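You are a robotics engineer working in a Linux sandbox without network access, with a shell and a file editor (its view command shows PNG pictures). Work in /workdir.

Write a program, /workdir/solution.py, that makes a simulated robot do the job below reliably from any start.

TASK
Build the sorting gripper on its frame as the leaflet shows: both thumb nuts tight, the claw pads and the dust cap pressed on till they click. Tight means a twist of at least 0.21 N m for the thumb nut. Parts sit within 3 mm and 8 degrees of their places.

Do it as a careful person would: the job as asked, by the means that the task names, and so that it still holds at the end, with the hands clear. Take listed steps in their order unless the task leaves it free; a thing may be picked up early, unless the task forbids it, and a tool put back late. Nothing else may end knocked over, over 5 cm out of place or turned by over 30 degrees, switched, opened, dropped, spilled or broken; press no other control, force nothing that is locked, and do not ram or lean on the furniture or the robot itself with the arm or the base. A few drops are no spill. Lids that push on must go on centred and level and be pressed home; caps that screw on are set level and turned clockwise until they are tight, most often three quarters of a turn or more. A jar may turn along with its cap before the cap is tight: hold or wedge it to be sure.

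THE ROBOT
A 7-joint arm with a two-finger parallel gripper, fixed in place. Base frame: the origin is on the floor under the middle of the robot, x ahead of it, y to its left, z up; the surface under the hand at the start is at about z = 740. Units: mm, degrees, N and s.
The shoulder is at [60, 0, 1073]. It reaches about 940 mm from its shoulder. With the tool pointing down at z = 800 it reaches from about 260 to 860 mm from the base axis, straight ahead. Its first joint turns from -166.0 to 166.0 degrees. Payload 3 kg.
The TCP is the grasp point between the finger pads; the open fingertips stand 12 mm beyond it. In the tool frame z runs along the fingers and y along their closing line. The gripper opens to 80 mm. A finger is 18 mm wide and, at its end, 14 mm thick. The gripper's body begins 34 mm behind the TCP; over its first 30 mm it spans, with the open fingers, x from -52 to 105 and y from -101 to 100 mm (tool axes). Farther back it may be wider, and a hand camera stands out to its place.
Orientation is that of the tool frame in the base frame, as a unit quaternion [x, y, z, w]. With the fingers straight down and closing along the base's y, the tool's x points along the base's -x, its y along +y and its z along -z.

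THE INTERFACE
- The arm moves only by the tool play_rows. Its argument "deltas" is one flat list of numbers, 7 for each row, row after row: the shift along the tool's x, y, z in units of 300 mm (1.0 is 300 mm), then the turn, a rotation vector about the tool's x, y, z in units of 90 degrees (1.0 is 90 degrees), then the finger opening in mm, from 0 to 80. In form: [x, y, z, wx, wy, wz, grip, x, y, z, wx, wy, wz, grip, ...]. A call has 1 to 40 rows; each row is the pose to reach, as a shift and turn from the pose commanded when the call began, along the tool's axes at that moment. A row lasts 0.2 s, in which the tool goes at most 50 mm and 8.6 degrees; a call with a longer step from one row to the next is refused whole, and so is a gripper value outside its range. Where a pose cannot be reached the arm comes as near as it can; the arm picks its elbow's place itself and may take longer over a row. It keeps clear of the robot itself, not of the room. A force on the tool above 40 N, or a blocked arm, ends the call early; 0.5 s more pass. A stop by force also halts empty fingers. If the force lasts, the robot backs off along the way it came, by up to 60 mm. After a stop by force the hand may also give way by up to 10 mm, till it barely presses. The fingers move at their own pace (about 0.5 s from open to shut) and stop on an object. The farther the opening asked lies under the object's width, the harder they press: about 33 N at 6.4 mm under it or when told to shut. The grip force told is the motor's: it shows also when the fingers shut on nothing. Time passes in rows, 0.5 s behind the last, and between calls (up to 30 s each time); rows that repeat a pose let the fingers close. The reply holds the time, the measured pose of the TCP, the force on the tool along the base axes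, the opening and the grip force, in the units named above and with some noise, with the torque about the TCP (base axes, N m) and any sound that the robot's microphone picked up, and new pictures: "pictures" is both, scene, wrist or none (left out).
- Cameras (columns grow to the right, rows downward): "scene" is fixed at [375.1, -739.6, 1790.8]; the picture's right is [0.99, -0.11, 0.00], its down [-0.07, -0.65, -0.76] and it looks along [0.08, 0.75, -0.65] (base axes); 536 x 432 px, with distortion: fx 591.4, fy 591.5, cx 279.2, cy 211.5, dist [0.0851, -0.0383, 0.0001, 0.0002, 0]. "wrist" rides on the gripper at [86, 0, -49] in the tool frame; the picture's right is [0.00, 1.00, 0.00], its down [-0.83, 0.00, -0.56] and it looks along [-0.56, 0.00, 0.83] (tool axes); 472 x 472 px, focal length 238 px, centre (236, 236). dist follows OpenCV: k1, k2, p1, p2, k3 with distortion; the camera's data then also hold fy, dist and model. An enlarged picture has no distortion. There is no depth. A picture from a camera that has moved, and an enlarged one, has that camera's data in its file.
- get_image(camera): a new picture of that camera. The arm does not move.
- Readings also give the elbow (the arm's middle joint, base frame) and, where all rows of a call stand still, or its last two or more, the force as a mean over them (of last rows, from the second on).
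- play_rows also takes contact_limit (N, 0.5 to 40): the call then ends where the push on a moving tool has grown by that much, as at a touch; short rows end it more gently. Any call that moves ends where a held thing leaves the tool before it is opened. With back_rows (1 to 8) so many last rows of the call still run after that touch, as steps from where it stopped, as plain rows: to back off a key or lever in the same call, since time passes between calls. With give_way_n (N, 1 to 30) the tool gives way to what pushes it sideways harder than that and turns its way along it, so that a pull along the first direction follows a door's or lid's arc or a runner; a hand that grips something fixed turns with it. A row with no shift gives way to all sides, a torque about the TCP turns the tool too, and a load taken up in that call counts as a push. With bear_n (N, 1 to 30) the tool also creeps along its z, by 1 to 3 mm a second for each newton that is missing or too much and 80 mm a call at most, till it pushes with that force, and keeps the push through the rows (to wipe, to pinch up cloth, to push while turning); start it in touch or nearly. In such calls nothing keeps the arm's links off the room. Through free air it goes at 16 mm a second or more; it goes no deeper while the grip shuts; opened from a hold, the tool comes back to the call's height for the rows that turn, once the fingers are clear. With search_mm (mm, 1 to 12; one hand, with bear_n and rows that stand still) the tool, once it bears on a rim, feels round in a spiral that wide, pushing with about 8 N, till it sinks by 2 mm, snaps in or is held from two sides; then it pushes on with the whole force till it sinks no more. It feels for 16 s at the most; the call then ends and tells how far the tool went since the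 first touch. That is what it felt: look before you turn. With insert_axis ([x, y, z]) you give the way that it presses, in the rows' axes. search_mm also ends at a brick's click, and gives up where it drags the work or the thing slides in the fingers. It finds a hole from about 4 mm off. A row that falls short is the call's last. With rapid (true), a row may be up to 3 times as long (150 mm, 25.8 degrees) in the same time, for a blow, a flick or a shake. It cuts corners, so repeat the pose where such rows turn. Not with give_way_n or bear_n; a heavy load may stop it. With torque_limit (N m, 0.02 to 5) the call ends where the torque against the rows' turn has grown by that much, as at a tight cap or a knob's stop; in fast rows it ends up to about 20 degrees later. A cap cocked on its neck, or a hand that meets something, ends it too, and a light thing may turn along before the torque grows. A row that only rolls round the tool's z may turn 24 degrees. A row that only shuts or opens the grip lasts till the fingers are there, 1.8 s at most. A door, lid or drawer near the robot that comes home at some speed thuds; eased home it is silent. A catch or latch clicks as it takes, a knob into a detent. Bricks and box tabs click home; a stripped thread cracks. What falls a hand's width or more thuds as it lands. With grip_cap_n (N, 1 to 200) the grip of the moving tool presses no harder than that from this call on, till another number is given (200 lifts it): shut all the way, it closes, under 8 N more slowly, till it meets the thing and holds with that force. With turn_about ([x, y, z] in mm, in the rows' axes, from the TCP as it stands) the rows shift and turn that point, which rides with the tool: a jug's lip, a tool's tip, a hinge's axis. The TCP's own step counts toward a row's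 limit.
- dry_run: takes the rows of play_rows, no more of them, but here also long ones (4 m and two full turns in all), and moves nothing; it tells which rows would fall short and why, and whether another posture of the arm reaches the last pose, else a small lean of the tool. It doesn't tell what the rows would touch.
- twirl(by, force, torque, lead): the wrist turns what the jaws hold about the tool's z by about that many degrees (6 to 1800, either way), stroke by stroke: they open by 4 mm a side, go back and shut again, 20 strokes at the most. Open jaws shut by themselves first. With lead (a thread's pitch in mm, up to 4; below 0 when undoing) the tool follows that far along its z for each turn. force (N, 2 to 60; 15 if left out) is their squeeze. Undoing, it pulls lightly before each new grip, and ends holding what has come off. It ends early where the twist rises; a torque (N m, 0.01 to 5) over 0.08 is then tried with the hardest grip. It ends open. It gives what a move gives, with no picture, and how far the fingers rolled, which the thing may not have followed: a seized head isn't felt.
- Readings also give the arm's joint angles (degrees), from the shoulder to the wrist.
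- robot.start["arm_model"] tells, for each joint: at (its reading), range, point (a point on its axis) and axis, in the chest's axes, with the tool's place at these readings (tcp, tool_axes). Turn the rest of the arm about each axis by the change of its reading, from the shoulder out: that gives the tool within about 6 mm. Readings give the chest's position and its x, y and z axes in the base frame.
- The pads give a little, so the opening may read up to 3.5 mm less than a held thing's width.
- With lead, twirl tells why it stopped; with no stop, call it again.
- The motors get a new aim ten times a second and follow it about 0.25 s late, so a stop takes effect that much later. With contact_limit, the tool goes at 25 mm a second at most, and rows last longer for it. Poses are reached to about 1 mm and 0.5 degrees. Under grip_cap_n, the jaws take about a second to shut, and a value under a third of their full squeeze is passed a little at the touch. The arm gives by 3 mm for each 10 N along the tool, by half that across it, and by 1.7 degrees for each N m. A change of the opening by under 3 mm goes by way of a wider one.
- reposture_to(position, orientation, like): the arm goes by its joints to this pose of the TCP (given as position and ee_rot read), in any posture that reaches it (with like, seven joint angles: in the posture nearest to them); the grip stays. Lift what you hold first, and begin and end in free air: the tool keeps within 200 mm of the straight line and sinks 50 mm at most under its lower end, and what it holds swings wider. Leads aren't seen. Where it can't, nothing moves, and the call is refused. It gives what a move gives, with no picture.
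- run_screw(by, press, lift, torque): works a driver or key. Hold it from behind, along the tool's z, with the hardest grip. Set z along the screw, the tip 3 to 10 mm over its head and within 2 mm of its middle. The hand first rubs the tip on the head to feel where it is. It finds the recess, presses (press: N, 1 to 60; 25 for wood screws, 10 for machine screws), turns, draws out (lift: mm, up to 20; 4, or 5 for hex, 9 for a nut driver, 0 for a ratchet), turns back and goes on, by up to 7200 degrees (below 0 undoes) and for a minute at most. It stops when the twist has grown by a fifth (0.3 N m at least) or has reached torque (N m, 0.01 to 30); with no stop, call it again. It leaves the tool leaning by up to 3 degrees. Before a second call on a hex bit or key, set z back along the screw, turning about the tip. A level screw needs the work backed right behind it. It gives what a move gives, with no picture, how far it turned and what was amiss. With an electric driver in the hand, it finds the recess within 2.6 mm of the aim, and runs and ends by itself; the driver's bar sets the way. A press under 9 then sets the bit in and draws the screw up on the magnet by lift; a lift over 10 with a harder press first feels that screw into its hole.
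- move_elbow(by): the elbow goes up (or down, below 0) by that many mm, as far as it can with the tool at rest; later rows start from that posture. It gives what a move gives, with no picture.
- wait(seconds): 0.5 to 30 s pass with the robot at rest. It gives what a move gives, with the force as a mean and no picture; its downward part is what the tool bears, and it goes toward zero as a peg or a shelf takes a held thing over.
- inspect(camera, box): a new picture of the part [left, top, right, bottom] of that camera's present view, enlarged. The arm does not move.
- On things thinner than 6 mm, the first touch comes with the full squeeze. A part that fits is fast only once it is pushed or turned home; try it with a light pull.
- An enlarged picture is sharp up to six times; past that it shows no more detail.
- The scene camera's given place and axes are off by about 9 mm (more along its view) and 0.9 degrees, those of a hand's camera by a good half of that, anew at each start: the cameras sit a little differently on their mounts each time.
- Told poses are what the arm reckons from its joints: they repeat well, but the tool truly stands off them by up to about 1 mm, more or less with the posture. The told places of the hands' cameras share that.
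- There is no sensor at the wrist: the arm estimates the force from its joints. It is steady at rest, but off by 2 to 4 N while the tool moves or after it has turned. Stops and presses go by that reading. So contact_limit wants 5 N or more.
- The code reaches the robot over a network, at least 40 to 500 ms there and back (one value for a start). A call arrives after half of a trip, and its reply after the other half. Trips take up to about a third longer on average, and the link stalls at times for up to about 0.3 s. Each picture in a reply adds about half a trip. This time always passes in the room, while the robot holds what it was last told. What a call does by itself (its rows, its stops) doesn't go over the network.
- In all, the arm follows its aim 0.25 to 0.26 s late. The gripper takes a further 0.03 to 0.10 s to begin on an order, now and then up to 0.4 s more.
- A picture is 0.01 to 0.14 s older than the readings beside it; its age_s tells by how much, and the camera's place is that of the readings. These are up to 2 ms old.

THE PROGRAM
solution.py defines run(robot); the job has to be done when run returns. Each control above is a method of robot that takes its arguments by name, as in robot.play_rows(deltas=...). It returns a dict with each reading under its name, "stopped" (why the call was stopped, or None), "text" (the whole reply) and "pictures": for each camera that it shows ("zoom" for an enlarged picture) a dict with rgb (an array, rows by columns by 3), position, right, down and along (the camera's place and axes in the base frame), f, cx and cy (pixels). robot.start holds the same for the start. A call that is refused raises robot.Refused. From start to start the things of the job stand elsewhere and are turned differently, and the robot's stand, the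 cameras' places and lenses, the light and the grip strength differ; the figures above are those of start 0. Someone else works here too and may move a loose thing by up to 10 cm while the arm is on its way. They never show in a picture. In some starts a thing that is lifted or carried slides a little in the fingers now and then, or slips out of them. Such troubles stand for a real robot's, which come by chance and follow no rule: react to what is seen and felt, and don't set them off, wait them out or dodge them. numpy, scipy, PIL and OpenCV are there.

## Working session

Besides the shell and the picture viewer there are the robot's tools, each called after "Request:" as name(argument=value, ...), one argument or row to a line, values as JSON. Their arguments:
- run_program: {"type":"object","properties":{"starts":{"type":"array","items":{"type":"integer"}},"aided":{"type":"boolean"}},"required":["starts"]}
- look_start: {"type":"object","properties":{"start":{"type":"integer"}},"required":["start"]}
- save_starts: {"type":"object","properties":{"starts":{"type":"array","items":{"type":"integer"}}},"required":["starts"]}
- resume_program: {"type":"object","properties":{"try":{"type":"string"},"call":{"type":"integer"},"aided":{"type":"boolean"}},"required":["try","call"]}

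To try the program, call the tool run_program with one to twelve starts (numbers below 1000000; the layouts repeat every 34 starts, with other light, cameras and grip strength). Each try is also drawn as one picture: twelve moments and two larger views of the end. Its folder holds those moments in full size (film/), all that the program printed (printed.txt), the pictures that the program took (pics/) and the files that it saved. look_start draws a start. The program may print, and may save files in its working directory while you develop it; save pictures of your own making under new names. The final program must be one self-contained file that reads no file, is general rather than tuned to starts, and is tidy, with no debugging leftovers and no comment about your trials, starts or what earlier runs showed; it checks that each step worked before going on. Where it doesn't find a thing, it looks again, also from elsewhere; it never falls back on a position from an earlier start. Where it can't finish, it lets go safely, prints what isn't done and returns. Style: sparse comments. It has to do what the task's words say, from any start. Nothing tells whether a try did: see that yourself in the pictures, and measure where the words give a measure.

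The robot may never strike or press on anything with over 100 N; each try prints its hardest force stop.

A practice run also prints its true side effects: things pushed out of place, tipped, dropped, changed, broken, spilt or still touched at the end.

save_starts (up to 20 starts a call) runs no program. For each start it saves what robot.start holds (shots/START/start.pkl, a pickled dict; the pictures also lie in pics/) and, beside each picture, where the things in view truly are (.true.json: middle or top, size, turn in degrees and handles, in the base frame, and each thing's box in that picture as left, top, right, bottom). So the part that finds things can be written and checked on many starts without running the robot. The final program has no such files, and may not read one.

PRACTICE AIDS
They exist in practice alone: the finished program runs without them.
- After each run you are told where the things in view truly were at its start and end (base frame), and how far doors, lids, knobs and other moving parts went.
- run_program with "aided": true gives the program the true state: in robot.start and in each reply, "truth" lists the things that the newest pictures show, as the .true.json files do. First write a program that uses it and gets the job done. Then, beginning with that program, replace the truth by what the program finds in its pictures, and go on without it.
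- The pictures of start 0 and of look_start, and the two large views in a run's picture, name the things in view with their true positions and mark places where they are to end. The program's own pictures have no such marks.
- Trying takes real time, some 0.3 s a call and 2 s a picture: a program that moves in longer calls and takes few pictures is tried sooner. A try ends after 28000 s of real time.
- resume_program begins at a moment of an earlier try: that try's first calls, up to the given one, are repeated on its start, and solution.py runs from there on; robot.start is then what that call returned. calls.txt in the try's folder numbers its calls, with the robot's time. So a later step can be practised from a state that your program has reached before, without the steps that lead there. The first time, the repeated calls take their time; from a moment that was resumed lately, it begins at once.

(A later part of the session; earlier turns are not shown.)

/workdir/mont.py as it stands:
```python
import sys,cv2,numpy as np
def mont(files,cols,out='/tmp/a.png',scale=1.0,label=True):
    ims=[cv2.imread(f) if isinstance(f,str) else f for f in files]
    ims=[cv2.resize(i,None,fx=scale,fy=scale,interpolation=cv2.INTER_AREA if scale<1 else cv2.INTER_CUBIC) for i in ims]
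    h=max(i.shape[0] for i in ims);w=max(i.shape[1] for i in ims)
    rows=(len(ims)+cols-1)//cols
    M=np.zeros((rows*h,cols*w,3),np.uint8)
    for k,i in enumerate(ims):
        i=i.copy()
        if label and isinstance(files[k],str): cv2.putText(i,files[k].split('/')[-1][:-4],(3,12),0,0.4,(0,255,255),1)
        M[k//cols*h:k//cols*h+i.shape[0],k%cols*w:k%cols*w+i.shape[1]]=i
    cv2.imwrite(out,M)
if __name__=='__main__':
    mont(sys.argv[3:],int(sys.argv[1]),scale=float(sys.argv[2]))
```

```bash
cd /workdir; sed -n '/===== left nut/,/===== right nut/p' runs/015_start56/log.txt | cut -c1-200; echo; sed -n '/===== left nut/,/!!!/p' runs/015_start36/log.txt | head -22 | cut -c1-200; echo;  sed -n '/===== left nut/,/!!!/p' runs/015_start39/log.txt | head -22 | cut -c1-200
```

```text
===== left nut 393.3 [9.3, 19.4, 6.1, 124.2, -3.2, 36.4, 17.3]
table 0.9 1.0 [ 0.45 -1.34  0.    0.    0.   -0.92]
grip 30.6 44.0 [ 0.28  0.2   0.2  -0.11 -0.01  0.4 ]
hand 0.91 [ 0.06 -0.1  -0.11  0.05 -0.   -0.21] 30.6
frame 0.74 [ 0.01  0.13  0.38  0.    0.   -0.01]
   ~ 417.7 ['stopped in row 5: touch'] [1.2, 0.7, 1.0]
   ~ 419.0 ['stopped in row 3: touch'] [-0.7, -0.9, 0.4]
in [ 0.41 -0.13 -8.03  0.   -0.11  0.42]
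pull 0.0 [7.1, 4.3, -6.2]
   ~ 432.4 ['stopped in row 6: the torque grew by the amount asked'] [1.6, 3.3, -1.1]
stroke 7.4 [ 0.02  0.47 22.52] 25 30.5 0.19 [1.6, 3.3, -1.1]
   ~ 437.5 ['stopped in row 4: the torque grew by the amount asked'] [1.2, 1.6, -2.0]
stroke 6.8 [-0.26  0.18 21.42] 52 30.6 0.21 [1.2, 1.6, -2.0]
   ~ 443.2 ['stopped in row 7: the torque grew by the amount asked'] [3.2, 4.3, -6.8]
stroke 6.1 [-0.01  0.02 20.82] 7 30.6 0.23 [3.2, 4.3, -6.8]
   ~ 449.8 ['stopped in row 7: the torque grew by the amount asked'] [4.5, 5.6, -2.3]
stroke 5.5 [ 0.02  0.47 20.02] 11 30.6 0.44 [4.5, 5.6, -2.3]
   ~ 456.2 ['stopped in row 5: the torque grew by the amount asked'] [4.5, 0.5, -3.2]
stroke 4.9 [-0.18  0.13 19.72] 47 30.6 0.3 [4.5, 0.5, -3.2]
   ~ 462.1 ['stopped in row 8: the torque grew by the amount asked'] [5.1, 6.5, -5.6]
stroke 4.2 [-0.09  0.07 18.42] -40 30.6 0.32 [5.1, 6.5, -5.6]
   ~ 468.4 ['stopped in row 7: the torque grew by the amount asked'] [4.4, 5.2, -4.6]
stroke 3.6 [ 0.02  0.47 18.42] -1 30.6 0.31 [4.4, 5.2, -4.6]
   ~ 475.0 ['stopped in row 8: the torque grew by the amount asked'] [3.8, 3.4, -2.9]
stroke 3.0 [ 0.01  0.25 17.22] -20 30.6 0.43 [3.8, 3.4, -2.9]
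   ~ 481.9 ['stopped in row 7: the torque grew by the amount asked'] [4.2, 3.8, -3.1]
stroke 2.4 [-0.11 -0.15 17.12] 13 30.6 0.31 [4.2, 3.8, -3.1]
wring [0.27 0.15 0.22 0.09 0.21 0.23 0.19 0.15 0.19 0.22 0.24 0.19 0.43] [0.39 0.38 0.39 0.36]
   ~ 509.5 ['stopped in row 7: the torque grew by the amount asked'] [4.2, 5.0, -5.4]
stroke 1.8 [ 0.13  0.06 16.52] 11 30.6 0.2 [4.2, 5.0, -5.4]
wring [0.21 0.16 0.07 0.11 0.2  0.23 0.28 0.15 0.14 0.2  0.24 0.2  0.15] [0.15 0.16 0.16 0.17]
stroke 1.1 [ 0.18  0.15 15.92] -28 30.6 0.2 [3.0, 7.0, -3.5]
   ~ 542.0 ['stopped in row 7: the torque grew by the amount asked'] [3.2, 7.0, -6.2]
stroke 0.5 [-0.2   0.49 15.12] 14 30.6 0.22 [3.2, 7.0, -6.2]
wring [ 0.01  0.06  0.04  0.11  0.    0.02 -0.03 -0.06  0.05  0.06  0.1   0.11  0.07] [0.06 0.05 0.05 0.05]
   ~ 568.9 ['stopped in row 8: the torque grew by the amount asked'] [4.1, 5.9, -3.6]
stroke -0.1 [-0.01  0.02 14.72] -4 30.6 0.31 [4.1, 5.9, -3.6]
wring [ 0.03 -0.1   0.07  0.11  0.11 -0.03  0.07  0.22  0.1   0.23  0.2   0.09  0.21] [0.32 0.34 0.32 0.29]
   ~ 598.1 ['stopped in row 8: the torque grew by the amount asked'] [5.3, 7.2, -5.1]
stroke -0.8 [-0.06 -0.06 14.72] -27 30.6 0.29 [5.3, 7.2, -5.1]
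wring [0.03 0.11 0.07 0.1  0.   0.08 0.01 0.   0.08 0.03 0.07 0.1  0.07] [0.2  0.21 0.2  0.22]
   ~ 626.8 ['stopped in row 6: the torque grew by the amount asked'] [1.9, 5.6, -4.5]
stroke -1.4 [ 0.04  0.11 14.82] 28 30.6 0.38 [1.9, 5.6, -4.5]
wring [0.24 0.2  0.31 0.35 0.4  0.32 0.24 0.14 0.26 0.09 0.15 0.18 0.25] [0.34 0.33 0.31 0.3 ]
   ~ 654.9 ['stopped in row 7: the torque grew by the amount asked'] [3.3, 6.0, -3.1]
stroke -2.0 [ 0.03 -0.11 14.32] 2 30.6 0.26 [3.3, 6.0, -3.1]
wring [0.46 0.26 0.29 0.48 0.55 0.62] [0.14 0.12 0.11 0.12]
placed 0.91 [-0.76  1.12  1.22  0.31 -1.   26.93]
===== right nut 672.7 [2.1, 15.7, 18.6, 131.3, -9.2, 34.3, -37.6]

===== left nut 401.1 [40.7, 37.7, -31.2, 100.5, 24.7, 48.6, -1.9]
table 0.91 1.0 [ 0.2  -0.29  0.    0.    0.    0.09]
grip 30.6 44.8 [ 0.75  0.05 -0.2  -0.24 -0.21  0.28]
hand 0.88 [ 0.19  0.19 -0.15  0.11  0.   -0.13] 30.6
frame 0.77 [ 0.02 -0.39  0.25  0.    0.    0.01]
   ~ 422.8 ['stopped in row 5: touch'] [-1.5, -0.8, -0.6]
   ~ 423.8 ['stopped in row 2: touch'] [-0.3, -0.6, 0.0]
in [ 0.77  0.08 -7.89  0.02 -0.21 -0.01]
pull 0.0 [5.9, -3.9, -3.1]
stroke 7.4 [-0.45 -0.07 24.95] -33 30.4 -0.02 [5.8, -4.6, 2.3]
stroke 6.8 [-1.37 -0.27 20.75] -34 30.6 0.12 [5.4, -3.0, 3.3]
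stroke 6.1 [-2.51 -0.7  21.15] -33 30.6 0.21 [14.4, -2.6, 2.4]
stroke 5.5 [-4.8  -1.34 20.25] -33 30.6 0.05 [26.1, -1.0, 3.3]
   ~ 459.7 ['stopped in row 3: the torque grew by the amount asked'] [1.6, 0.4, 1.4]
stroke 4.9 [ 5.21 -8.58 20.75] 74 30.6 0.25 [1.6, 0.4, 1.4]
stroke 4.2 [-0.83 -0.41 19.45] -16 30.6 0.14 [4.4, -1.8, 4.0]
stroke 3.6 [-1.31 -0.58 18.55] -16 30.6 0.21 [8.6, 1.7, 3.5]
stroke 3.0 [-1.17 -0.61 17.65] -16 30.6 0.13 [11.2, -1.7, 3.5]
stroke 2.4 [-1.9  -1.15 16.55] -16 30.6 0.07 [21.5, -1.1, 0.9]
stroke 1.8 [-0.39 -0.16 17.45] -16 30.6 0.23 [20.0, 1.9, 1.4]
stroke 1.1 [-0.01  0.18 14.75] -16 30.6 0.15 [20.7, 1.7, 3.4]
stroke 0.5 [-4.18 -2.6  14.55] -16 30.2 0.08 [36.0, 2.3, -1.1]

===== left nut 477.8 [32.3, 35.3, 18.5, 99.6, -14.2, 48.1, 12.2]
fetch -10 0 809.56
table 0.89 1.0 [-1.08  0.81  0.    0.    0.    1.13]
grip 30.4 44.5 [-0.4  -0.19 -0.36 -0.01  0.09 -0.13]
table 0.88 1.0 [-0.04 -0.21  0.    0.    0.   -0.08]
grip 30.5 44.7 [ 0.27  0.1  -0.5  -0.18 -0.37  0.05]
hand 0.9 [-0.5   0.11  0.3   0.16 -0.   -0.46] 30.5
frame 0.78 [ 0.16  0.03  0.21  0.    0.   -0.01]
   ~ 522.6 ['stopped in row 3: touch'] [0.0, -1.2, -1.9]
   ~ 524.1 ['stopped in row 4: touch'] [0.4, 0.6, 0.6]
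   ~ 525.5 ['stopped in row 3: touch'] [0.5, -0.3, 0.0]
in [ 0.05  0.1  -7.69 -0.3  -0.35  0.31]
pull 0.0 [1.7, 4.9, -3.6]
stroke 7.4 [-0.3   0.37 25.39] -24 30.4 -0.06 [-4.6, 0.0, 2.5]
stroke 6.8 [-0.03  0.6  20.89] -24 30.6 -0.13 [-3.5, -3.2, 2.3]
stroke 6.1 [-0.35  1.73 20.59] -23 30.6 0.0 [-8.2, -4.9, 4.2]
stroke 5.5 [-0.63  2.63 19.89] -23 30.6 -0.01 [-14.3, -8.5, 8.4]
stroke 4.9 [-0.47  2.07 18.69] -23 30.6 -0.08 [-20.4, -11.7, 6.1]
stroke 4.2 [-1.18  4.84 17.69] -23 30.5 -0.38 [-30.1, -20.2, 10.6]
   ~ 577.6 ['stopped in row 3: the force on the tool passed its limit at 40 N (the readings are from after the stop)'] [13.2, 0.4, -0.4]
stroke 3.6 [-13.69 -19.97  20.19] 107 0.0 -0.15 [13.2, 0.4, -0.4]
!!! left nut: the nut came off its post
```

```bash
cd /workdir && for s in 56 34 36 39 37 58; do grep -m1 "^grip" runs/015_start$s/log.txt; done; for s in 34 58; do echo "## $s"; grep -B4 -A1 -E "passed its limit|!!!" runs/015_start$s/log.txt | grep -v "torque grew" | cut -c1-170; done
```

```text
grip 16.7 43.8 [ 0.43  0.34  0.1  -0.15  0.07  0.25]
grip 17.0 31.9 [-0.23  0.44  0.2  -0.13  0.45 -0.3 ]
grip 16.6 44.7 [ 0.07 -0.46  0.1   0.01 -0.36 -0.1 ]
grip 16.9 44.8 [ 0.51  0.04 -0.11  0.   -0.01  0.16]
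grip 17.0 34.7 [ 0.11 -0.93  0.7   0.    0.   -0.  ]
grip 16.8 37.9 [ 0.    0.79 -0.43 -0.14  0.12 -0.17]
## 34
placed 0.91 [-0.04  0.41  0.13 -0.05 -0.23 -0.64]
===== cover 402.0 [58.1, 16.1, -12.2, 135.2, 6.9, 29.3, -4.5]
table 0.74 1.0 [-0.16 -0.42  0.    0.    0.    0.3 ]
grip 16.0 32.0 [ 0.4  -0.76  0.3   0.1  -0.24 -0.27]
!!! cover: it slipped out of the fingers
===== cover 415.6 [90.7, 45.5, -12.5, 93.6, 12.9, 42.6, 78.8]
survey [('cover', 0.53), ('pad', 0.58), ('nut', 0.58)] 6
table 0.71 1.0 [-0.26 -0.46  0.    0.    0.    0.1 ]
grip 16.0 32.0 [-0.03 -1.12  0.7  -0.02 -0.34  0.1 ]
   ~ 448.1 ['stopped in row 12: the held thing left the tool'] [3.6, -2.5, 1.1]
!!! cover: it slipped out of the fingers
===== cover 449.3 [81.1, 13.7, -11.6, 146.7, 8.7, 19.3, 44.7]
--
===== left nut 500.0 [59.0, 19.6, -9.5, 124.3, 4.5, 36.3, 1.4]
table 0.9 1.0 [-0.96  0.07  0.    0.    0.    0.56]
grip 30.8 32.2 [ 0.12 -0.68 -0.5   0.11  0.03 -0.06]
   ~ 514.5 ['stopped in row 11: the held thing left the tool'] [-0.2, -1.8, 0.7]
!!! left nut: it slipped out of the fingers
===== left nut 515.7 [38.2, 16.2, -6.4, 144.5, 4.8, 19.4, -43.4]
--
stroke 1.1 [-0.74 -0.86 15.44] -33 31.2 -0.18 [4.7, 2.4, -4.7]
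stroke 0.5 [-0.81 -1.07 15.64] -33 30.8 0.06 [8.6, 7.4, -4.7]
stroke -0.1 [-1.66 -2.63 13.84] -33 30.5 -0.29 [15.9, 11.4, -4.0]
stroke -0.8 [-1.02 -1.56 16.14] -33 30.8 -0.19 [20.4, 10.7, -3.9]
   ~ 641.5 ['stopped in row 5: the force on the tool passed its limit at 44 N (the readings are from after the stop)'] [4.2, 4.9, -0.6]
stroke -1.4 [ 6.83 -6.01 14.94] 39 31.0 -0.22 [4.2, 4.9, -0.6]
--
wring [-0.12 -0.11 -0.1   0.02  0.09 -0.02 -0.06 -0.25 -0.24 -0.18  0.01 -0.15  0.03] [-0.03 -0.06 -0.04 -0.01]
stroke -2.6 [-0.6  -0.29 14.74] -39 31.5 -0.26 [3.6, 2.6, -4.6]
wring [-0.09 -0.08  0.04 -0.05  0.   -0.07 -0.03 -0.06  0.01  0.04 -0.07  0.02  0.07] [-0.12 -0.12 -0.08 -0.04]
stroke -3.2 [-0.25 -0.79 14.84] -18 31.5 -0.03 [4.2, 7.2, -3.9]
   ~ 722.0 ['stopped in row 10: the force on the tool passed its limit at 40 N (the readings are from after the stop)'] [-0.6, 1.3, -1.0]
wring [ 0.29  0.35  0.31  0.21 -0.02 -0.05  0.18  0.2   0.24  0.4   0.51  0.62] [0.17 0.15 0.15 0.12]
--
stroke 5.5 [-0.5   0.37 19.58] -16 30.8 0.03 [0.1, -1.2, -2.7]
stroke 4.9 [-0.43  0.25 18.88] -16 30.8 -0.23 [0.8, -4.5, -2.7]
stroke 4.2 [-0.52  0.69 19.08] -16 30.5 -0.29 [-3.1, -4.9, -1.3]
stroke 3.6 [-0.41  0.35 17.78] -16 30.8 -0.1 [-4.4, -8.1, 0.0]
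   ~ 819.7 ['stopped in row 12: the force on the tool passed its limit at 40 N (the readings are from after the stop)'] [-0.7, -0.2, 0.1]
stroke 3.0 [-0.61  1.13 17.58] -16 31.2 -0.27 [-4.1, 0.3, -2.6]
stroke 2.4 [-0.69  0.84 16.68] -15 30.8 -0.28 [-9.5, -3.4, -1.0]
stroke 1.8 [-1.24  3.05 15.98] -16 30.8 -0.14 [-16.6, -11.7, 3.3]
stroke 1.1 [-0.74  2.2  13.68] -16 30.5 -0.04 [-19.8, -12.7, -1.3]
   ~ 845.6 ['stopped in row 8: the force on the tool passed its limit at 43 N (the readings are from after the stop)'] [0.5, 1.0, -1.6]
stroke 0.5 [-0.6   0.4  14.18] 26 30.5 -0.17 [0.5, 1.0, -1.6]
--
in [  0.46   0.27 -12.69  -0.19   0.02   0.2 ]
   ~ 1047.5 ['the tool went since the first touch: [0.6, -1.1, -12.9]', 'heard: snap', 'stopped in row 5: it sank and bears again, or is held from two sides'] [2.0, -0.8,
search [ 0.17 -1.16  0.31  0.   -0.15  0.05]
placed 0.81 [-1.19  0.34 -0.17 -0.33 -0.65 -0.59]
!!! The gripper is built.
## 58
===== right link 288.6 [36.8, 42.1, -24.0, 94.3, 21.7, 48.0, 53.1]
fetch 0 0 803.53
table 0.79 0.92 [-0.39  0.07  0.    0.    0.   -0.29]
grip 0.0 29.2 [-0.07 -0.34  0.3   0.    0.    0.37]
!!! right link: the fingers missed it
===== right link 305.9 [-24.1, 63.4, 5.4, 58.2, -5.5, 58.6, -141.6]
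--
fetch 43 42 880.26
table 0.64 1.0 [0.15 0.27 0.   0.   0.   0.14]
grip 16.0 38.3 [ 0.37 -0.13 -0.04  0.14  0.26 -0.16]
table 0.21 1.0 [0.19 1.52 0.   0.   0.   0.02]
!!! cover: it is not where it was
===== cover 478.0 [44.3, 53.8, -7.7, 70.2, 7.8, 56.7, 28.7]
--
wring [-0.06  0.    0.09  0.08 -0.01  0.17 -0.01  0.07  0.04  0.06  0.09  0.05 -0.05] [ 0.03  0.03 -0.01  0.01]
stroke -2.0 [-0.54 -0.51 14.34] -20 30.6 -0.04 [19.6, 5.4, 2.5]
wring [-0.07 -0.06  0.05  0.04 -0.02  0.05 -0.05  0.09 -0.17 -0.06 -0.1   0.    0.02] [-0.03 -0.06 -0.01  0.  ]
stroke -2.6 [-2.39 -2.1  14.24] -30 30.8 0.06 [28.9, 3.8, -1.9]
   ~ 720.6 ['stopped in row 10: the force on the tool passed its limit at 40 N (the readings are from after the stop)'] [0.5, 1.7, -2.0]
wring [ 0.    0.04  0.05 -0.02  0.05  0.01 -0.01 -0.01  0.01  0.04  0.03  0.   -0.02] [ 0.03  0.    0.07 -0.01]
--
stroke 6.1 [ 1.41 -0.38 20.4 ] -25 30.6 -0.04 [-8.9, 1.6, 4.3]
stroke 5.5 [ 2.31 -0.48 19.8 ] -25 30.6 0.03 [-16.1, 3.4, 4.4]
stroke 4.9 [ 2.9  -0.79 18.9 ] -24 30.6 -0.02 [-23.2, 5.2, 6.6]
stroke 4.2 [ 0.91 -0.28 17.1 ] -24 30.8 -0.01 [-22.6, 4.7, 3.3]
   ~ 862.9 ['stopped in row 5: the force on the tool passed its limit at 42 N (the readings are from after the stop)'] [-6.0, 1.1, -0.3]
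stroke 3.6 [ 2.73  6.42 18.5 ] 57 30.4 -0.02 [-6.0, 1.1, -0.3]
stroke 3.0 [ 0.91 -0.58 17.  ] -34 30.6 0.12 [-4.1, 2.0, 4.5]
stroke 2.4 [ 2.   -1.08 16.9 ] -33 30.6 0.06 [-10.1, 2.7, 3.9]
stroke 1.8 [ 3.   -1.59 16.2 ] -34 30.6 0.01 [-17.7, 6.8, 6.6]
stroke 1.1 [ 4.1  -1.79 14.5 ] -33 30.4 -0.05 [-31.0, 9.2, 7.2]
   ~ 891.8 ['stopped in row 3: the force on the tool passed its limit at 46 N (the readings are from after the stop)'] [-4.4, -5.3, 2.3]
stroke 0.5 [-0.54 16.13 15.6 ] 83 27.2 0.02 [-4.4, -5.3, 2.3]
--
stroke -0.8 [-1.39  0.23 14.8 ] -18 31.2 -0.08 [7.5, 3.4, 1.6]
stroke -1.4 [-0.69  0.13 15.1 ] -18 30.6 -0.03 [13.1, 3.5, 2.0]
wring [ 0.02  0.08 -0.04 -0.16  0.02 -0.11 -0.15 -0.05 -0.06  0.03 -0.06  0.02  0.01] [-0.01 -0.04 -0.03  0.02]
stroke -2.0 [-2.69  0.83 14.4 ] -27 30.6 0.05 [21.0, -0.3, 2.6]
   ~ 960.4 ['stopped in row 10: the force on the tool passed its limit at 40 N (the readings are from after the stop)'] [0.7, 0.9, 0.9]
wring [-0.01  0.07 -0.04  0.03  0.08  0.08 -0.07 -0.02 -0.13  0.06 -0.02  0.   -0.02] [-0.06 -0.07 -0.06 -0.09]
--
frame 0.73 [-0.61 -0.03  0.03  0.    0.    0.08]
   ~ 1151.6 ['heard: snap', 'stopped in row 9: touch'] [2.1, 0.4, 0.0]
in [0.92 0.03 0.24 0.07 0.34 0.01]
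placed 0.83 [-0.18  0.49 -0.8  -0.58 -1.86 -0.03]
!!! The gripper is built.
```

```bash
cd /workdir && for s in 36 39 37; do echo "## $s"; grep -m2 -B5 -A3 -E "!!!" runs/015_start$s/log.txt | grep -v "^stroke" | head -12 | cut -c1-170; done; python3 mont.py 3 0.8 $(ls runs/015_start37/film/* | tail -1) $(ls runs/015_start37/pics/*wrist.png | tail -2)
```

```text
## 36
frame 0.76 [-0.12 -0.27  0.21  0.    0.   -0.05]
in [ 0.09 -0.21 -0.15 -0.13  0.18 -0.29]
placed 0.84 [-0.04 -0.36  0.68  0.01 -2.14  0.09]
===== right claw 163.8 [48.2, 32.1, -28.6, 115.5, 24.5, 38.4, 32.6]
table 0.05 0.04 [-1.09 -1.64  0.    0.    0.   -0.45]
!!! right claw: it is not where it was
===== right claw 167.5 [20.9, 25.4, -25.9, 124.0, 19.0, 34.1, -40.2]
survey [('nut', 0.54)] 12
table 0.87 0.98 [-0.24 -0.4   0.    0.    0.   -0.05]
--
   ~ 508.9 ['stopped in row 4: the torque grew by the amount asked'] [-12.0, 14.8, 1.5]
!!! left nut: the nut came off its post
## 39
frame 0.73 [-0.04 -0.03  0.13  0.    0.   -0.02]
in [-0.23 -0.11  0.05 -0.17 -0.04 -0.12]
placed 0.84 [ 0.33 -0.16  0.49  0.07  1.49  0.18]
===== yoke 236.6 [26.7, 27.1, 16.9, 120.3, -13.2, 34.1, -20.6]
table 0.01 1.0 [ 2.   -0.14  0.    0.    0.   -4.96]
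!!! yoke: it is not where it was
===== yoke 242.3 [3.5, 59.5, 9.4, 63.7, -9.5, 57.4, -52.1]
survey [('yoke', 0.6), ('link', 0.5)] 11
table 0.74 1.0 [-0.2   0.28  0.    0.    0.   -0.15]
--
   ~ 577.6 ['stopped in row 3: the force on the tool passed its limit at 40 N (the readings are from after the stop)'] [13.2, 0.4, -0.4]
!!! left nut: the nut came off its post
## 37
placed 0.83 [-0.99 -0.47  0.07 -0.13 -0.26  0.29]
===== right claw 175.9 [23.3, 7.5, -8.5, 151.2, 2.7, 21.7, 40.6]
table 0.87 0.98 [-0.18  0.06  0.    0.    0.   -0.04]
grip 23.5 34.9 [-0.1   0.52  0.    0.43 -0.22  0.2 ]
   ~ 190.7 ['stopped in row 11: the held thing left the tool'] [-1.2, -1.3, 0.0]
!!! right claw: it slipped out of the fingers
===== right claw 191.7 [16.6, -3.4, -18.1, 164.9, -2.8, 18.3, -27.9]
survey [('right claw', 0.46)] 12
fetch 0 0 373.19
table 0.35 0.99 [-1.71 -0.14  0.    0.    0.    0.48]
!!! right claw: it is not where it was
===== right claw 223.0 [13.8, 2.9, -22.7, 155.8, 3.3, 21.5, -44.6]
```

View /tmp/a.png

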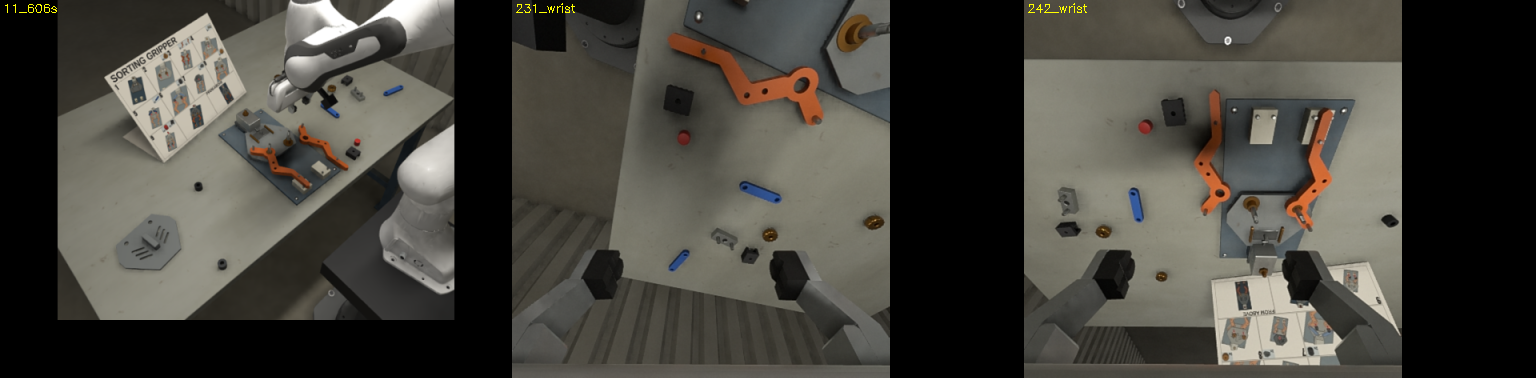

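```bash
cd /workdir && ls . src dev runs && cat mk.sh dev/dbg.py && wc -l src/*.py && cat src/10_geom.py src/20_kit.py src/25_kinds.py
```

```text
.:
clean.sh
dev
mk.sh
mont.py
pics
runs
shots
solution.py
src
start0

dev:
base0.py
cal0.pkl
cal1.pkl
cal2.pkl
dbg.py
frames.pkl
frames2.pkl
lib.py
m1.py
m2.py
m3.py
m4.py
m5.py
mkstate.py
st.py
t1.py
t10.py
t11.py
t12.py
t13.py
t14.py
t15.py
t16.py
t17.py
t2.py
t3.py
t3b.py
t4.py
t5.py
t6.py
t7.py
t8.py
t9.py
tools.py

runs:
003_start8
004_start8
005_start8
006_start8
007_start32
008_start1
008_start6
009_start22
010_start22
011_start22
012_start22
013_start22
014_start22
015_start34
015_start36
015_start37
015_start39
015_start56
015_start58

src:
10_geom.py
20_kit.py
25_kinds.py
30_fit.py
35_search.py
40_arm.py
50_bench.py
60_handle.py
70_build.py
cat src/*.py dev/dbg.py "$@" > solution.py && python3 -c "import solution" && date

import pickle, time
np.set_printoptions(precision=2, suppress=True, linewidth=200)
KEPT = [0]
import builtins
PRINT = builtins.print
def debug(*a):
    with open('log.txt', 'a') as f: PRINT(*[round(x, 2) if isinstance(x, float) else x for x in a], file=f)
def print(*a):
    PRINT(*a); debug('!!!', *a)
def debug_keep(name, view, *extra):
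    KEPT[0] += 1
    pic = dict(rgb=cv2.imencode('.png', view.rgb)[1], f=view.f, cx=view.centre[0] + .5, cy=view.centre[1] + .5, position=view.T[:3, 3], right=view.T[:3, 0], down=view.T[:3, 1], along=view.T[:3, 2])
    hand = [(2 * (abs(s[1].outline[:, 1]).min() + .3), T) for s, T in view.blockers[:1]]
    pickle.dump((pic, view.white, hand, extra), open(f'k{KEPT[0]:03d}_{name}.pkl', 'wb'))
USUAL = ('clock', 'position', 'ee_rot', 'contact_force', 'moment', 'grip_', 'joint', 'elbow', 'chest', 'mean', 'stops so')
def debug_reply(r):
    odd = [l for l in r['text'].split('\n') if not l.startswith(USUAL) and 'mean' not in l]
    if odd: debug('   ~', r['clock'], [l.replace('the commanded pose', '|').split('; |')[0].replace('the force on the tool changed by as much as was asked', 'touch') for l in odd if not l.startswith('stops so')], r['contact_force'])
def d6(A, B):
    return np.r_[(inv(A) @ B)[:3, 3], turn_of(inv(A) @ B)]
  181 src/10_geom.py
   70 src/20_kit.py
   61 src/25_kinds.py
  153 src/30_fit.py
   82 src/35_search.py
  184 src/40_arm.py
  268 src/50_bench.py
  221 src/60_handle.py
  175 src/70_build.py
 1395 total
from itertools import product

import cv2
import numpy as np
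from scipy.spatial.transform import Rotation

UP = np.array([0.0, 0.0, 1.0])


# ---------------------------------------------------------------- poses (4 x 4, mm, degrees)

def pose(x=0.0, y=0.0, z=0.0, yaw=0.0):
    c, s = np.cos(np.radians(yaw)), np.sin(np.radians(yaw))
    return np.array([[c, -s, 0, x], [s, c, 0, y], [0, 0, 1, z], [0, 0, 0, 1.0]])


def twist(v):
    """Pose from a shift and a rotation vector."""
    T = np.eye(4)
    T[:3, :3] = cv2.Rodrigues(np.radians(np.asarray(v[3:6], float)))[0]
    T[:3, 3] = v[:3]
    return T


def inv(T):
    return np.linalg.inv(T)


def apply(T, points):
    return np.asarray(points, float) @ T[:3, :3].T + T[:3, 3]


def shifted(T, by):
    return pose(*by) @ T


def raised(T, dz):
    return pose(z=dz) @ T


def yaw_of(T):
    return float(np.degrees(np.arctan2(T[1, 0], T[0, 0])))


def tilt_of(T):
    return float(np.degrees(np.arccos(np.clip(T[2, 2], -1, 1))))


def turn_of(T):
    return Rotation.from_matrix(T[:3, :3]).as_rotvec(degrees=True)


def bearing(v):
    return float(np.degrees(np.arctan2(v[1], v[0])))


def wrap(angle, period=360.0):
    return (angle + period / 2) % period - period / 2


def norm(v):
    return np.linalg.norm(v, axis=-1)


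def unit(v):
    return v / np.maximum(norm(v), 1e-9)[..., None]


# ---------------------------------------------------------------- solids

def circle(x, y, diameter, n=32):
    a = np.arange(n) * 2 * np.pi / n
    return np.c_[x + diameter / 2 * np.cos(a), y + diameter / 2 * np.sin(a)]


def box(x0, x1, y0, y1):
    return np.array([[x0, y0], [x1, y0], [x1, y1], [x0, y1]], float)


def cross2(a, b):
    return a[..., 0] * b[..., 1] - a[..., 1] * b[..., 0]


def anticlockwise(polygon):
    polygon = np.asarray(polygon, float)
    return polygon if cross2(polygon, np.roll(polygon, -1, 0)).sum() > 0 else polygon[::-1]


def walk(polygon, step):
    """Evenly spaced points on a closed outline, and its direction at each."""
    side = np.roll(polygon, -1, 0) - polygon
    run = np.r_[0, np.cumsum(norm(side))]
    n = max(12, int(run[-1] / step))
    at = (np.arange(n) + 0.5) * run[-1] / n
    i = np.searchsorted(run, at) - 1
    along = unit(side)[i]
    return polygon[i] + along * (at - run[i])[:, None], along


def inside(polygon, points):
    a, b = polygon, np.roll(polygon, -1, 0)
    x, y = points[:, :1], points[:, 1:2]
    spans = (a[:, 1] > y) != (b[:, 1] > y)
    meet = a[:, 0] + (y - a[:, 1]) * (b[:, 0] - a[:, 0]) / (b[:, 1] - a[:, 1] + 1e-12)
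    return (spans & (x < meet)).sum(1) % 2 == 1


def at_height(xy, z):
    return np.c_[xy, np.broadcast_to(z, len(xy))]


class Prism:
    """An upright extrusion. `marks` names the edges worth matching: top, far half of the top, bottom, sides."""

    def __init__(self, outline, z0, z1, holes=(), marks='tbs'):
        self.outline = anticlockwise(outline)
        self.z0, self.z1, self.holes, self.marks = z0, z1, holes, marks

    def edges(self, eye, step):
        found = []
        xy, along = walk(self.outline, step)
        facing = cross2(eye[:2] - xy, along) > 0
        for mark, z, open_to_eye in (('t', self.z1, eye[2] > self.z1), ('b', self.z0, eye[2] < self.z0)):
            if mark in self.marks:
                keep = facing | open_to_eye
                found.append((at_height(xy[keep], z), at_height(along[keep], 0)))
                for hole in self.holes if open_to_eye else ():
                    rim, way = walk(hole, step)
                    found.append((at_height(rim, z), at_height(way, 0)))
        if 'f' in self.marks:
            found.append((at_height(xy[~facing], self.z1), at_height(along[~facing], 0)))
            for rim, way in (walk(hole, step) for hole in self.holes):
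                near = cross2(eye[:2] - rim, way) > 0
                found.append((at_height(rim[near], self.z1), at_height(way[near], 0)))
        if 's' in self.marks:
            side = np.roll(self.outline, -1, 0) - self.outline
            front = cross2(eye[:2] - self.outline, side) > 0
            n = max(1, int((self.z1 - self.z0) / step))
            heights = self.z0 + (np.arange(n) + 0.5) * (self.z1 - self.z0) / n
            for corner in self.outline[front != np.roll(front, 1)]:
                found.append((at_height(np.tile(corner, (n, 1)), heights), np.tile(UP, (n, 1))))
        return found

    def hides(self, points, eye):
        ray = eye - points
        dz = np.where(np.abs(ray[:, 2]) < 1e-6, 1e-6, ray[:, 2])
        ta, tb = (self.z0 + 0.05 - points[:, 2]) / dz, (self.z1 - 0.05 - points[:, 2]) / dz
        t0 = np.maximum(np.minimum(ta, tb), 0.4 / norm(ray))
        t1 = np.minimum(np.maximum(ta, tb), 1.0)
        p = points[:, :2] + ray[:, :2] * t0[:, None]
        q = points[:, :2] + ray[:, :2] * t1[:, None]
        near = ((t1 > t0) & (np.minimum(p, q) < self.outline.max(0)).all(1)
                & (np.maximum(p, q) > self.outline.min(0)).all(1))
        hidden = np.zeros(len(points), bool)
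        if near.any():
            p, q = p[near, None], q[near, None]
            a, b = self.outline, np.roll(self.outline, -1, 0)
            cut = ((cross2(b - a, p - a) * cross2(b - a, q - a) < 0)
                   & (cross2(q - p, a - p) * cross2(q - p, b - p) < 0))
            hidden[near] = cut.any(1) | inside(a, p[:, 0])
        return hidden


def hidden_by(shape, T, points, eye):
    back = inv(T)
    points, eye = apply(back, points), apply(back, eye)
    return np.any([prism.hides(points, eye) for prism in shape], 0)


def visible_edges(shape, T, view, step, others=()):
    """Edge points and directions of a shape, in its own axes, that a view should show."""
    eye = apply(inv(T), view.eye)
    found = [e for prism in shape for e in prism.edges(eye, step)]
    points, along = np.vstack([e[0] for e in found]), np.vstack([e[1] for e in found])
    keep = view.shows(apply(T, points))
    points, along = points[keep], along[keep]
    keep = np.ones(len(points), bool)
    for other, place in [(shape, T), *others, *view.blockers]:
        keep &= ~hidden_by(other, place, apply(T, points), view.eye)
    return points[keep], along[keep]


# ---------------------------------------------------------------- the kit
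# Frame axes: origin on the table midway between the posts, y towards the air cylinder.

def arc(x, y, radius, first, last, n):
    a = np.radians(np.linspace(first, last, n))
    return np.c_[x + radius * np.cos(a), y + radius * np.sin(a)]


def slot(a, b, width):
    way = bearing(np.subtract(b, a))
    return np.vstack([arc(*b, width / 2, way - 90, way + 90, 9), arc(*a, width / 2, way + 90, way + 270, 9)])


def pin(x, y, diameter, z0, z1, chamfer=1.2):
    return [Prism(circle(x, y, diameter), z0, z1 - 1.6 * chamfer, marks='s'),
            Prism(circle(x, y, diameter - 2 * chamfer), z1 - 1.6 * chamfer, z1, marks='t')]


SIDES = (-1, 1)
DECK = [(60, -18), (85, 28), (85, 52), (36, 124), (-36, 124), (-85, 52), (-85, 28), (-60, -18)]
POST_TOP = 78.6


def frame_shape():
    shape = [Prism(box(-95, 95, -178, 195), 0, 6.2), Prism(DECK, 19, 25.4, marks='t'),
             Prism(box(-25.9, 25.9, 72.1, 99.8), 25.4, 28.5, marks='t'), *pin(0, 85, 10, 28.5, 41.7, 1),
             Prism(box(-8, 8, 100, 112), 28, 38, marks=''), Prism(box(-23, 23, 112, 182), 19, 61, marks=''),
             Prism(box(-30, 30, 124, 184), 6, 25.4, marks=''),
             Prism(circle(0, 0, 20.8, 6)[:, ::-1] + [0, 162], 61, 65.5), *pin(0, 162, 10, 65.5, 76.6)]
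    for s in SIDES:
        shape += [Prism(box(23 * s, 57 * s, -168, -118), 6.2, 28.4, marks='ts'),
                  Prism(box(29.2 * s, 33.7 * s, 60.5, 103.7), 25.4, 33.2),
                  Prism(circle(40 * s, 0, 9.9), 25.4, 62, marks='s'),
                  Prism(circle(40 * s, 0, 9), 62, 76, marks=''),
                  Prism(circle(40 * s, 0, 6), 76, POST_TOP, marks='t'),
                  *pin(28.75 * s, -159, 5.9, 28.4, 37, 1), *pin(51.25 * s, -159, 5.9, 28.4, 37, 1)]
    return shape


def claw_shape(side):
    flip = np.array([side, 1])
    outline = np.vstack([arc(0, 0, 19, 86, 251.5, 12),
                         [(15.9, -59.7), (-7.1, -97.7), (-7.1, -165.3), (0, -172), (7.1, -165.3), (7.1, -105.3)],
                         arc(30, -59.9, 12, -43, 26.6, 5), arc(0, 0, 19, -30.2, 22.4, 4),
                         arc(30, 40, 10.9, -36.9, 143.1, 11)])
    holes = [circle(0, 0, 18.6), circle(30 * side, -59.9, 7.3), circle(19 * side, -40, 7.3)]
    return [Prism(outline * flip, 0, 14, holes), *pin(30 * side, 40, 8, 14, 30), *pin(0, -128, 6, 14, 19, 0.75)]


FRAME = frame_shape()
BUSH = [Prism(circle(0, 0, 32, 48), 0, 3), Prism(circle(0, 0, 18, 48), 3, 17.6, [circle(0, 0, 10.8)])]
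SPACER = [Prism(circle(0, 0, 23, 48), 0, 17.2, [circle(0, 0, 10.8)])]
YOKE = [Prism(box(-27.9, 27.9, -11.95, 11.95), 0, 13.7, [circle(0, 0, 11.2)]),
        *pin(-18, 0, 8, 13.7, 30), *pin(18, 0, 8, 13.7, 30)]
LINK = [Prism(slot((-34.4, 0), (34.4, 0), 18), 0.3, 9.7, [circle(34.4 * s, 0, 9.3) for s in SIDES])]
COVER = [Prism(DECK, 0, 5.6, [circle(40 * s, 0, 11.4) for s in SIDES]
               + [slot((22 * s, y + 14), (46 * s, y), 6) for s in SIDES for y in (32, 48, 64)], marks='t'),
         Prism(box(-8, 8, 27, 80), 5.6, 28, marks='')]
LOBES = circle(0, 0, 2, 72) * np.tile([15.75, 15.05, 14.43, 14.05, 14.43, 15.05], 12)[:, None]
NUT = [Prism(0.98 * LOBES, 5.5, 15.8, [circle(0, 0, 9.3)], marks='f'), Prism(LOBES, 5.5, 14.8, marks='bs'),
       Prism(circle(0, 0, 22.8), 0.6, 5.5, marks='b')]
PAD = [Prism(box(-14.65, 14.65, -17.9, 17.9), 11.3, 18.55, [circle(0, 0, 7)], marks='ts'),
       *[Prism(box(7.65 * s, 14.65 * s, -17.9, 17.9), 0.2, 11.3, marks='bs') for s in SIDES]]
CAP = [Prism(circle(0, 0, 18.95, 48), 0.2, 14.8, marks='bs'), Prism(circle(0, 0, 17.8, 48), 14.8, 16.8, marks='f')]

# The leaflet is a leaning board; its axes start at the middle of its lower edge, y to the back.
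LEAFLET = [Prism(box(-210, 210, 0, 298), -3, 0, marks='t')]
LEAFLET_LEAN = twist([0, 0, 8, 60, 0, 0])

LEAFLET_BULK = [Prism(box(-213, 213, -8, 303), -110, 1)]


class Grip:
    """Where the fingers hold a part, in its axes. The fingertips go to `tip`, or at need `spare` higher."""

    def __init__(self, x, y, tip, width, headings, spare=4.0):
        self.x, self.y, self.tip, self.width, self.headings, self.spare = x, y, tip, width, headings, spare


class Kind:
    """`period` is the turn after which the part looks the same again; 0 for a round one."""

    def __init__(self, name, shape, count, colour, anchor, period, grips):
        self.name, self.shape, self.count, self.colour = name, shape, count, colour
        self.anchor, self.period, self.grips = np.array(anchor, float), period, grips
        self.skin = np.vstack([at_height(walk(p.outline, 4)[0], z) for p in shape for z in (p.z0, p.z1)])
        self.middle = (self.skin.min(0) + self.skin.max(0)) / 2
        self.radius = float(norm((self.skin - self.middle)[:, :2]).max())
        self.step = self.radius / 80 + 0.6
        self.yaws = np.arange(0, period or 1, np.clip(200 / self.radius, 2.5, 10))
        self.face = np.vstack([at_height(xy + 2.0 * way[:, ::-1] * [-1, 1], shape[0].z1)
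                               for xy, way in [walk(shape[0].outline, 4)]])


ANY_WAY = tuple(range(0, 360, 10))
KINDS = {kind.name: kind for kind in [
    Kind('bush', BUSH, 2, 'brass', (0, 0, 3), 0, [Grip(0, 0, 8, 18, ANY_WAY)]),
    *[Kind(name, claw_shape(s), 1, 'orange', (12 * s, -25, 14), 360,
           [Grip(14.1 * s, -30.6, 4.5, 24, (90 + 28.6 * s, 270 + 28.6 * s)), Grip(0, -116, 4.5, 14, (90, 270))])
      for name, s in (('left claw', -1), ('right claw', 1))],
    Kind('yoke', YOKE, 1, 'grey', (0, 0, 13.7), 180, [Grip(0, 0, 7, 56, (90, 270)), Grip(0, 0, 5, 24, (0, 180))]),
    Kind('link', LINK, 2, 'blue', (0, 0, 10), 180, [Grip(x, 0, 2.5, 18, (0, 180), 2) for x in (0, -18, 18, -31, 31)]),
    Kind('spacer', SPACER, 2, 'black', (0, 0, 12), 0, [Grip(0, 0, 4, 23, ANY_WAY)]),
    Kind('cover', COVER, 1, 'grey', (0, 53, 5), 360,
         [*[Grip(0, y, 9, 16, (90, 270), 8) for y in (50, 39, 68)], Grip(0, 53.5, 9, 52, (0, 180), 8)]),
    Kind('nut', NUT, 2, 'brass', (9, 0, 15.8), 30, [Grip(0, 0, 3, 31, tuple(range(15, 360, 30)))]),
    Kind('pad', PAD, 2, 'black', (0, 0, 14), 180, [Grip(0, 0, 5, 29, (90, 270)), Grip(0, 0, 5, 36, (0, 180))]),
    Kind('cap', CAP, 1, 'red', (0, 0, 12), 0, [Grip(0, 0, 4, 19, ANY_WAY)]),
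]}


class Step:
    """A part's seat on the frame, and the height from which pins and posts are in its way."""

    def __init__(self, name, kind, seat, entry):
        self.name, self.kind, self.seat, self.drop = name, KINDS[kind], seat, entry - seat[2, 3]


PAIR = (('left', -1), ('right', 1))
STEPS = [
    *[Step(f'{side} bush', 'bush', pose(40 * s, 0, 25.4), POST_TOP) for side, s in PAIR],
    *[Step(f'{side} claw', f'{side} claw', pose(40 * s, 0, 28.5), POST_TOP) for side, s in PAIR],
    Step('yoke', 'yoke', pose(0, 85, 28.6), 42),
    *[Step(f'{side} link', 'link', pose(44 * s, 62.5, 42.4, -40.87 * s), 58.6) for side, s in PAIR],
    *[Step(f'{side} spacer', 'spacer', pose(40 * s, 0, 43.3), POST_TOP) for side, s in PAIR],
    Step('cover', 'cover', pose(0, 0, 60.6), POST_TOP),
    *[Step(f'{side} nut', 'nut', pose(40 * s, 0, 66.3), POST_TOP) for side, s in PAIR],
    Step('cap', 'cap', pose(0, 162, 65.7), 76.6),
    *[Step(f'{side} pad', 'pad', pose(40 * s, -128, 30.5), 47.5) for side, s in PAIR],
]
```

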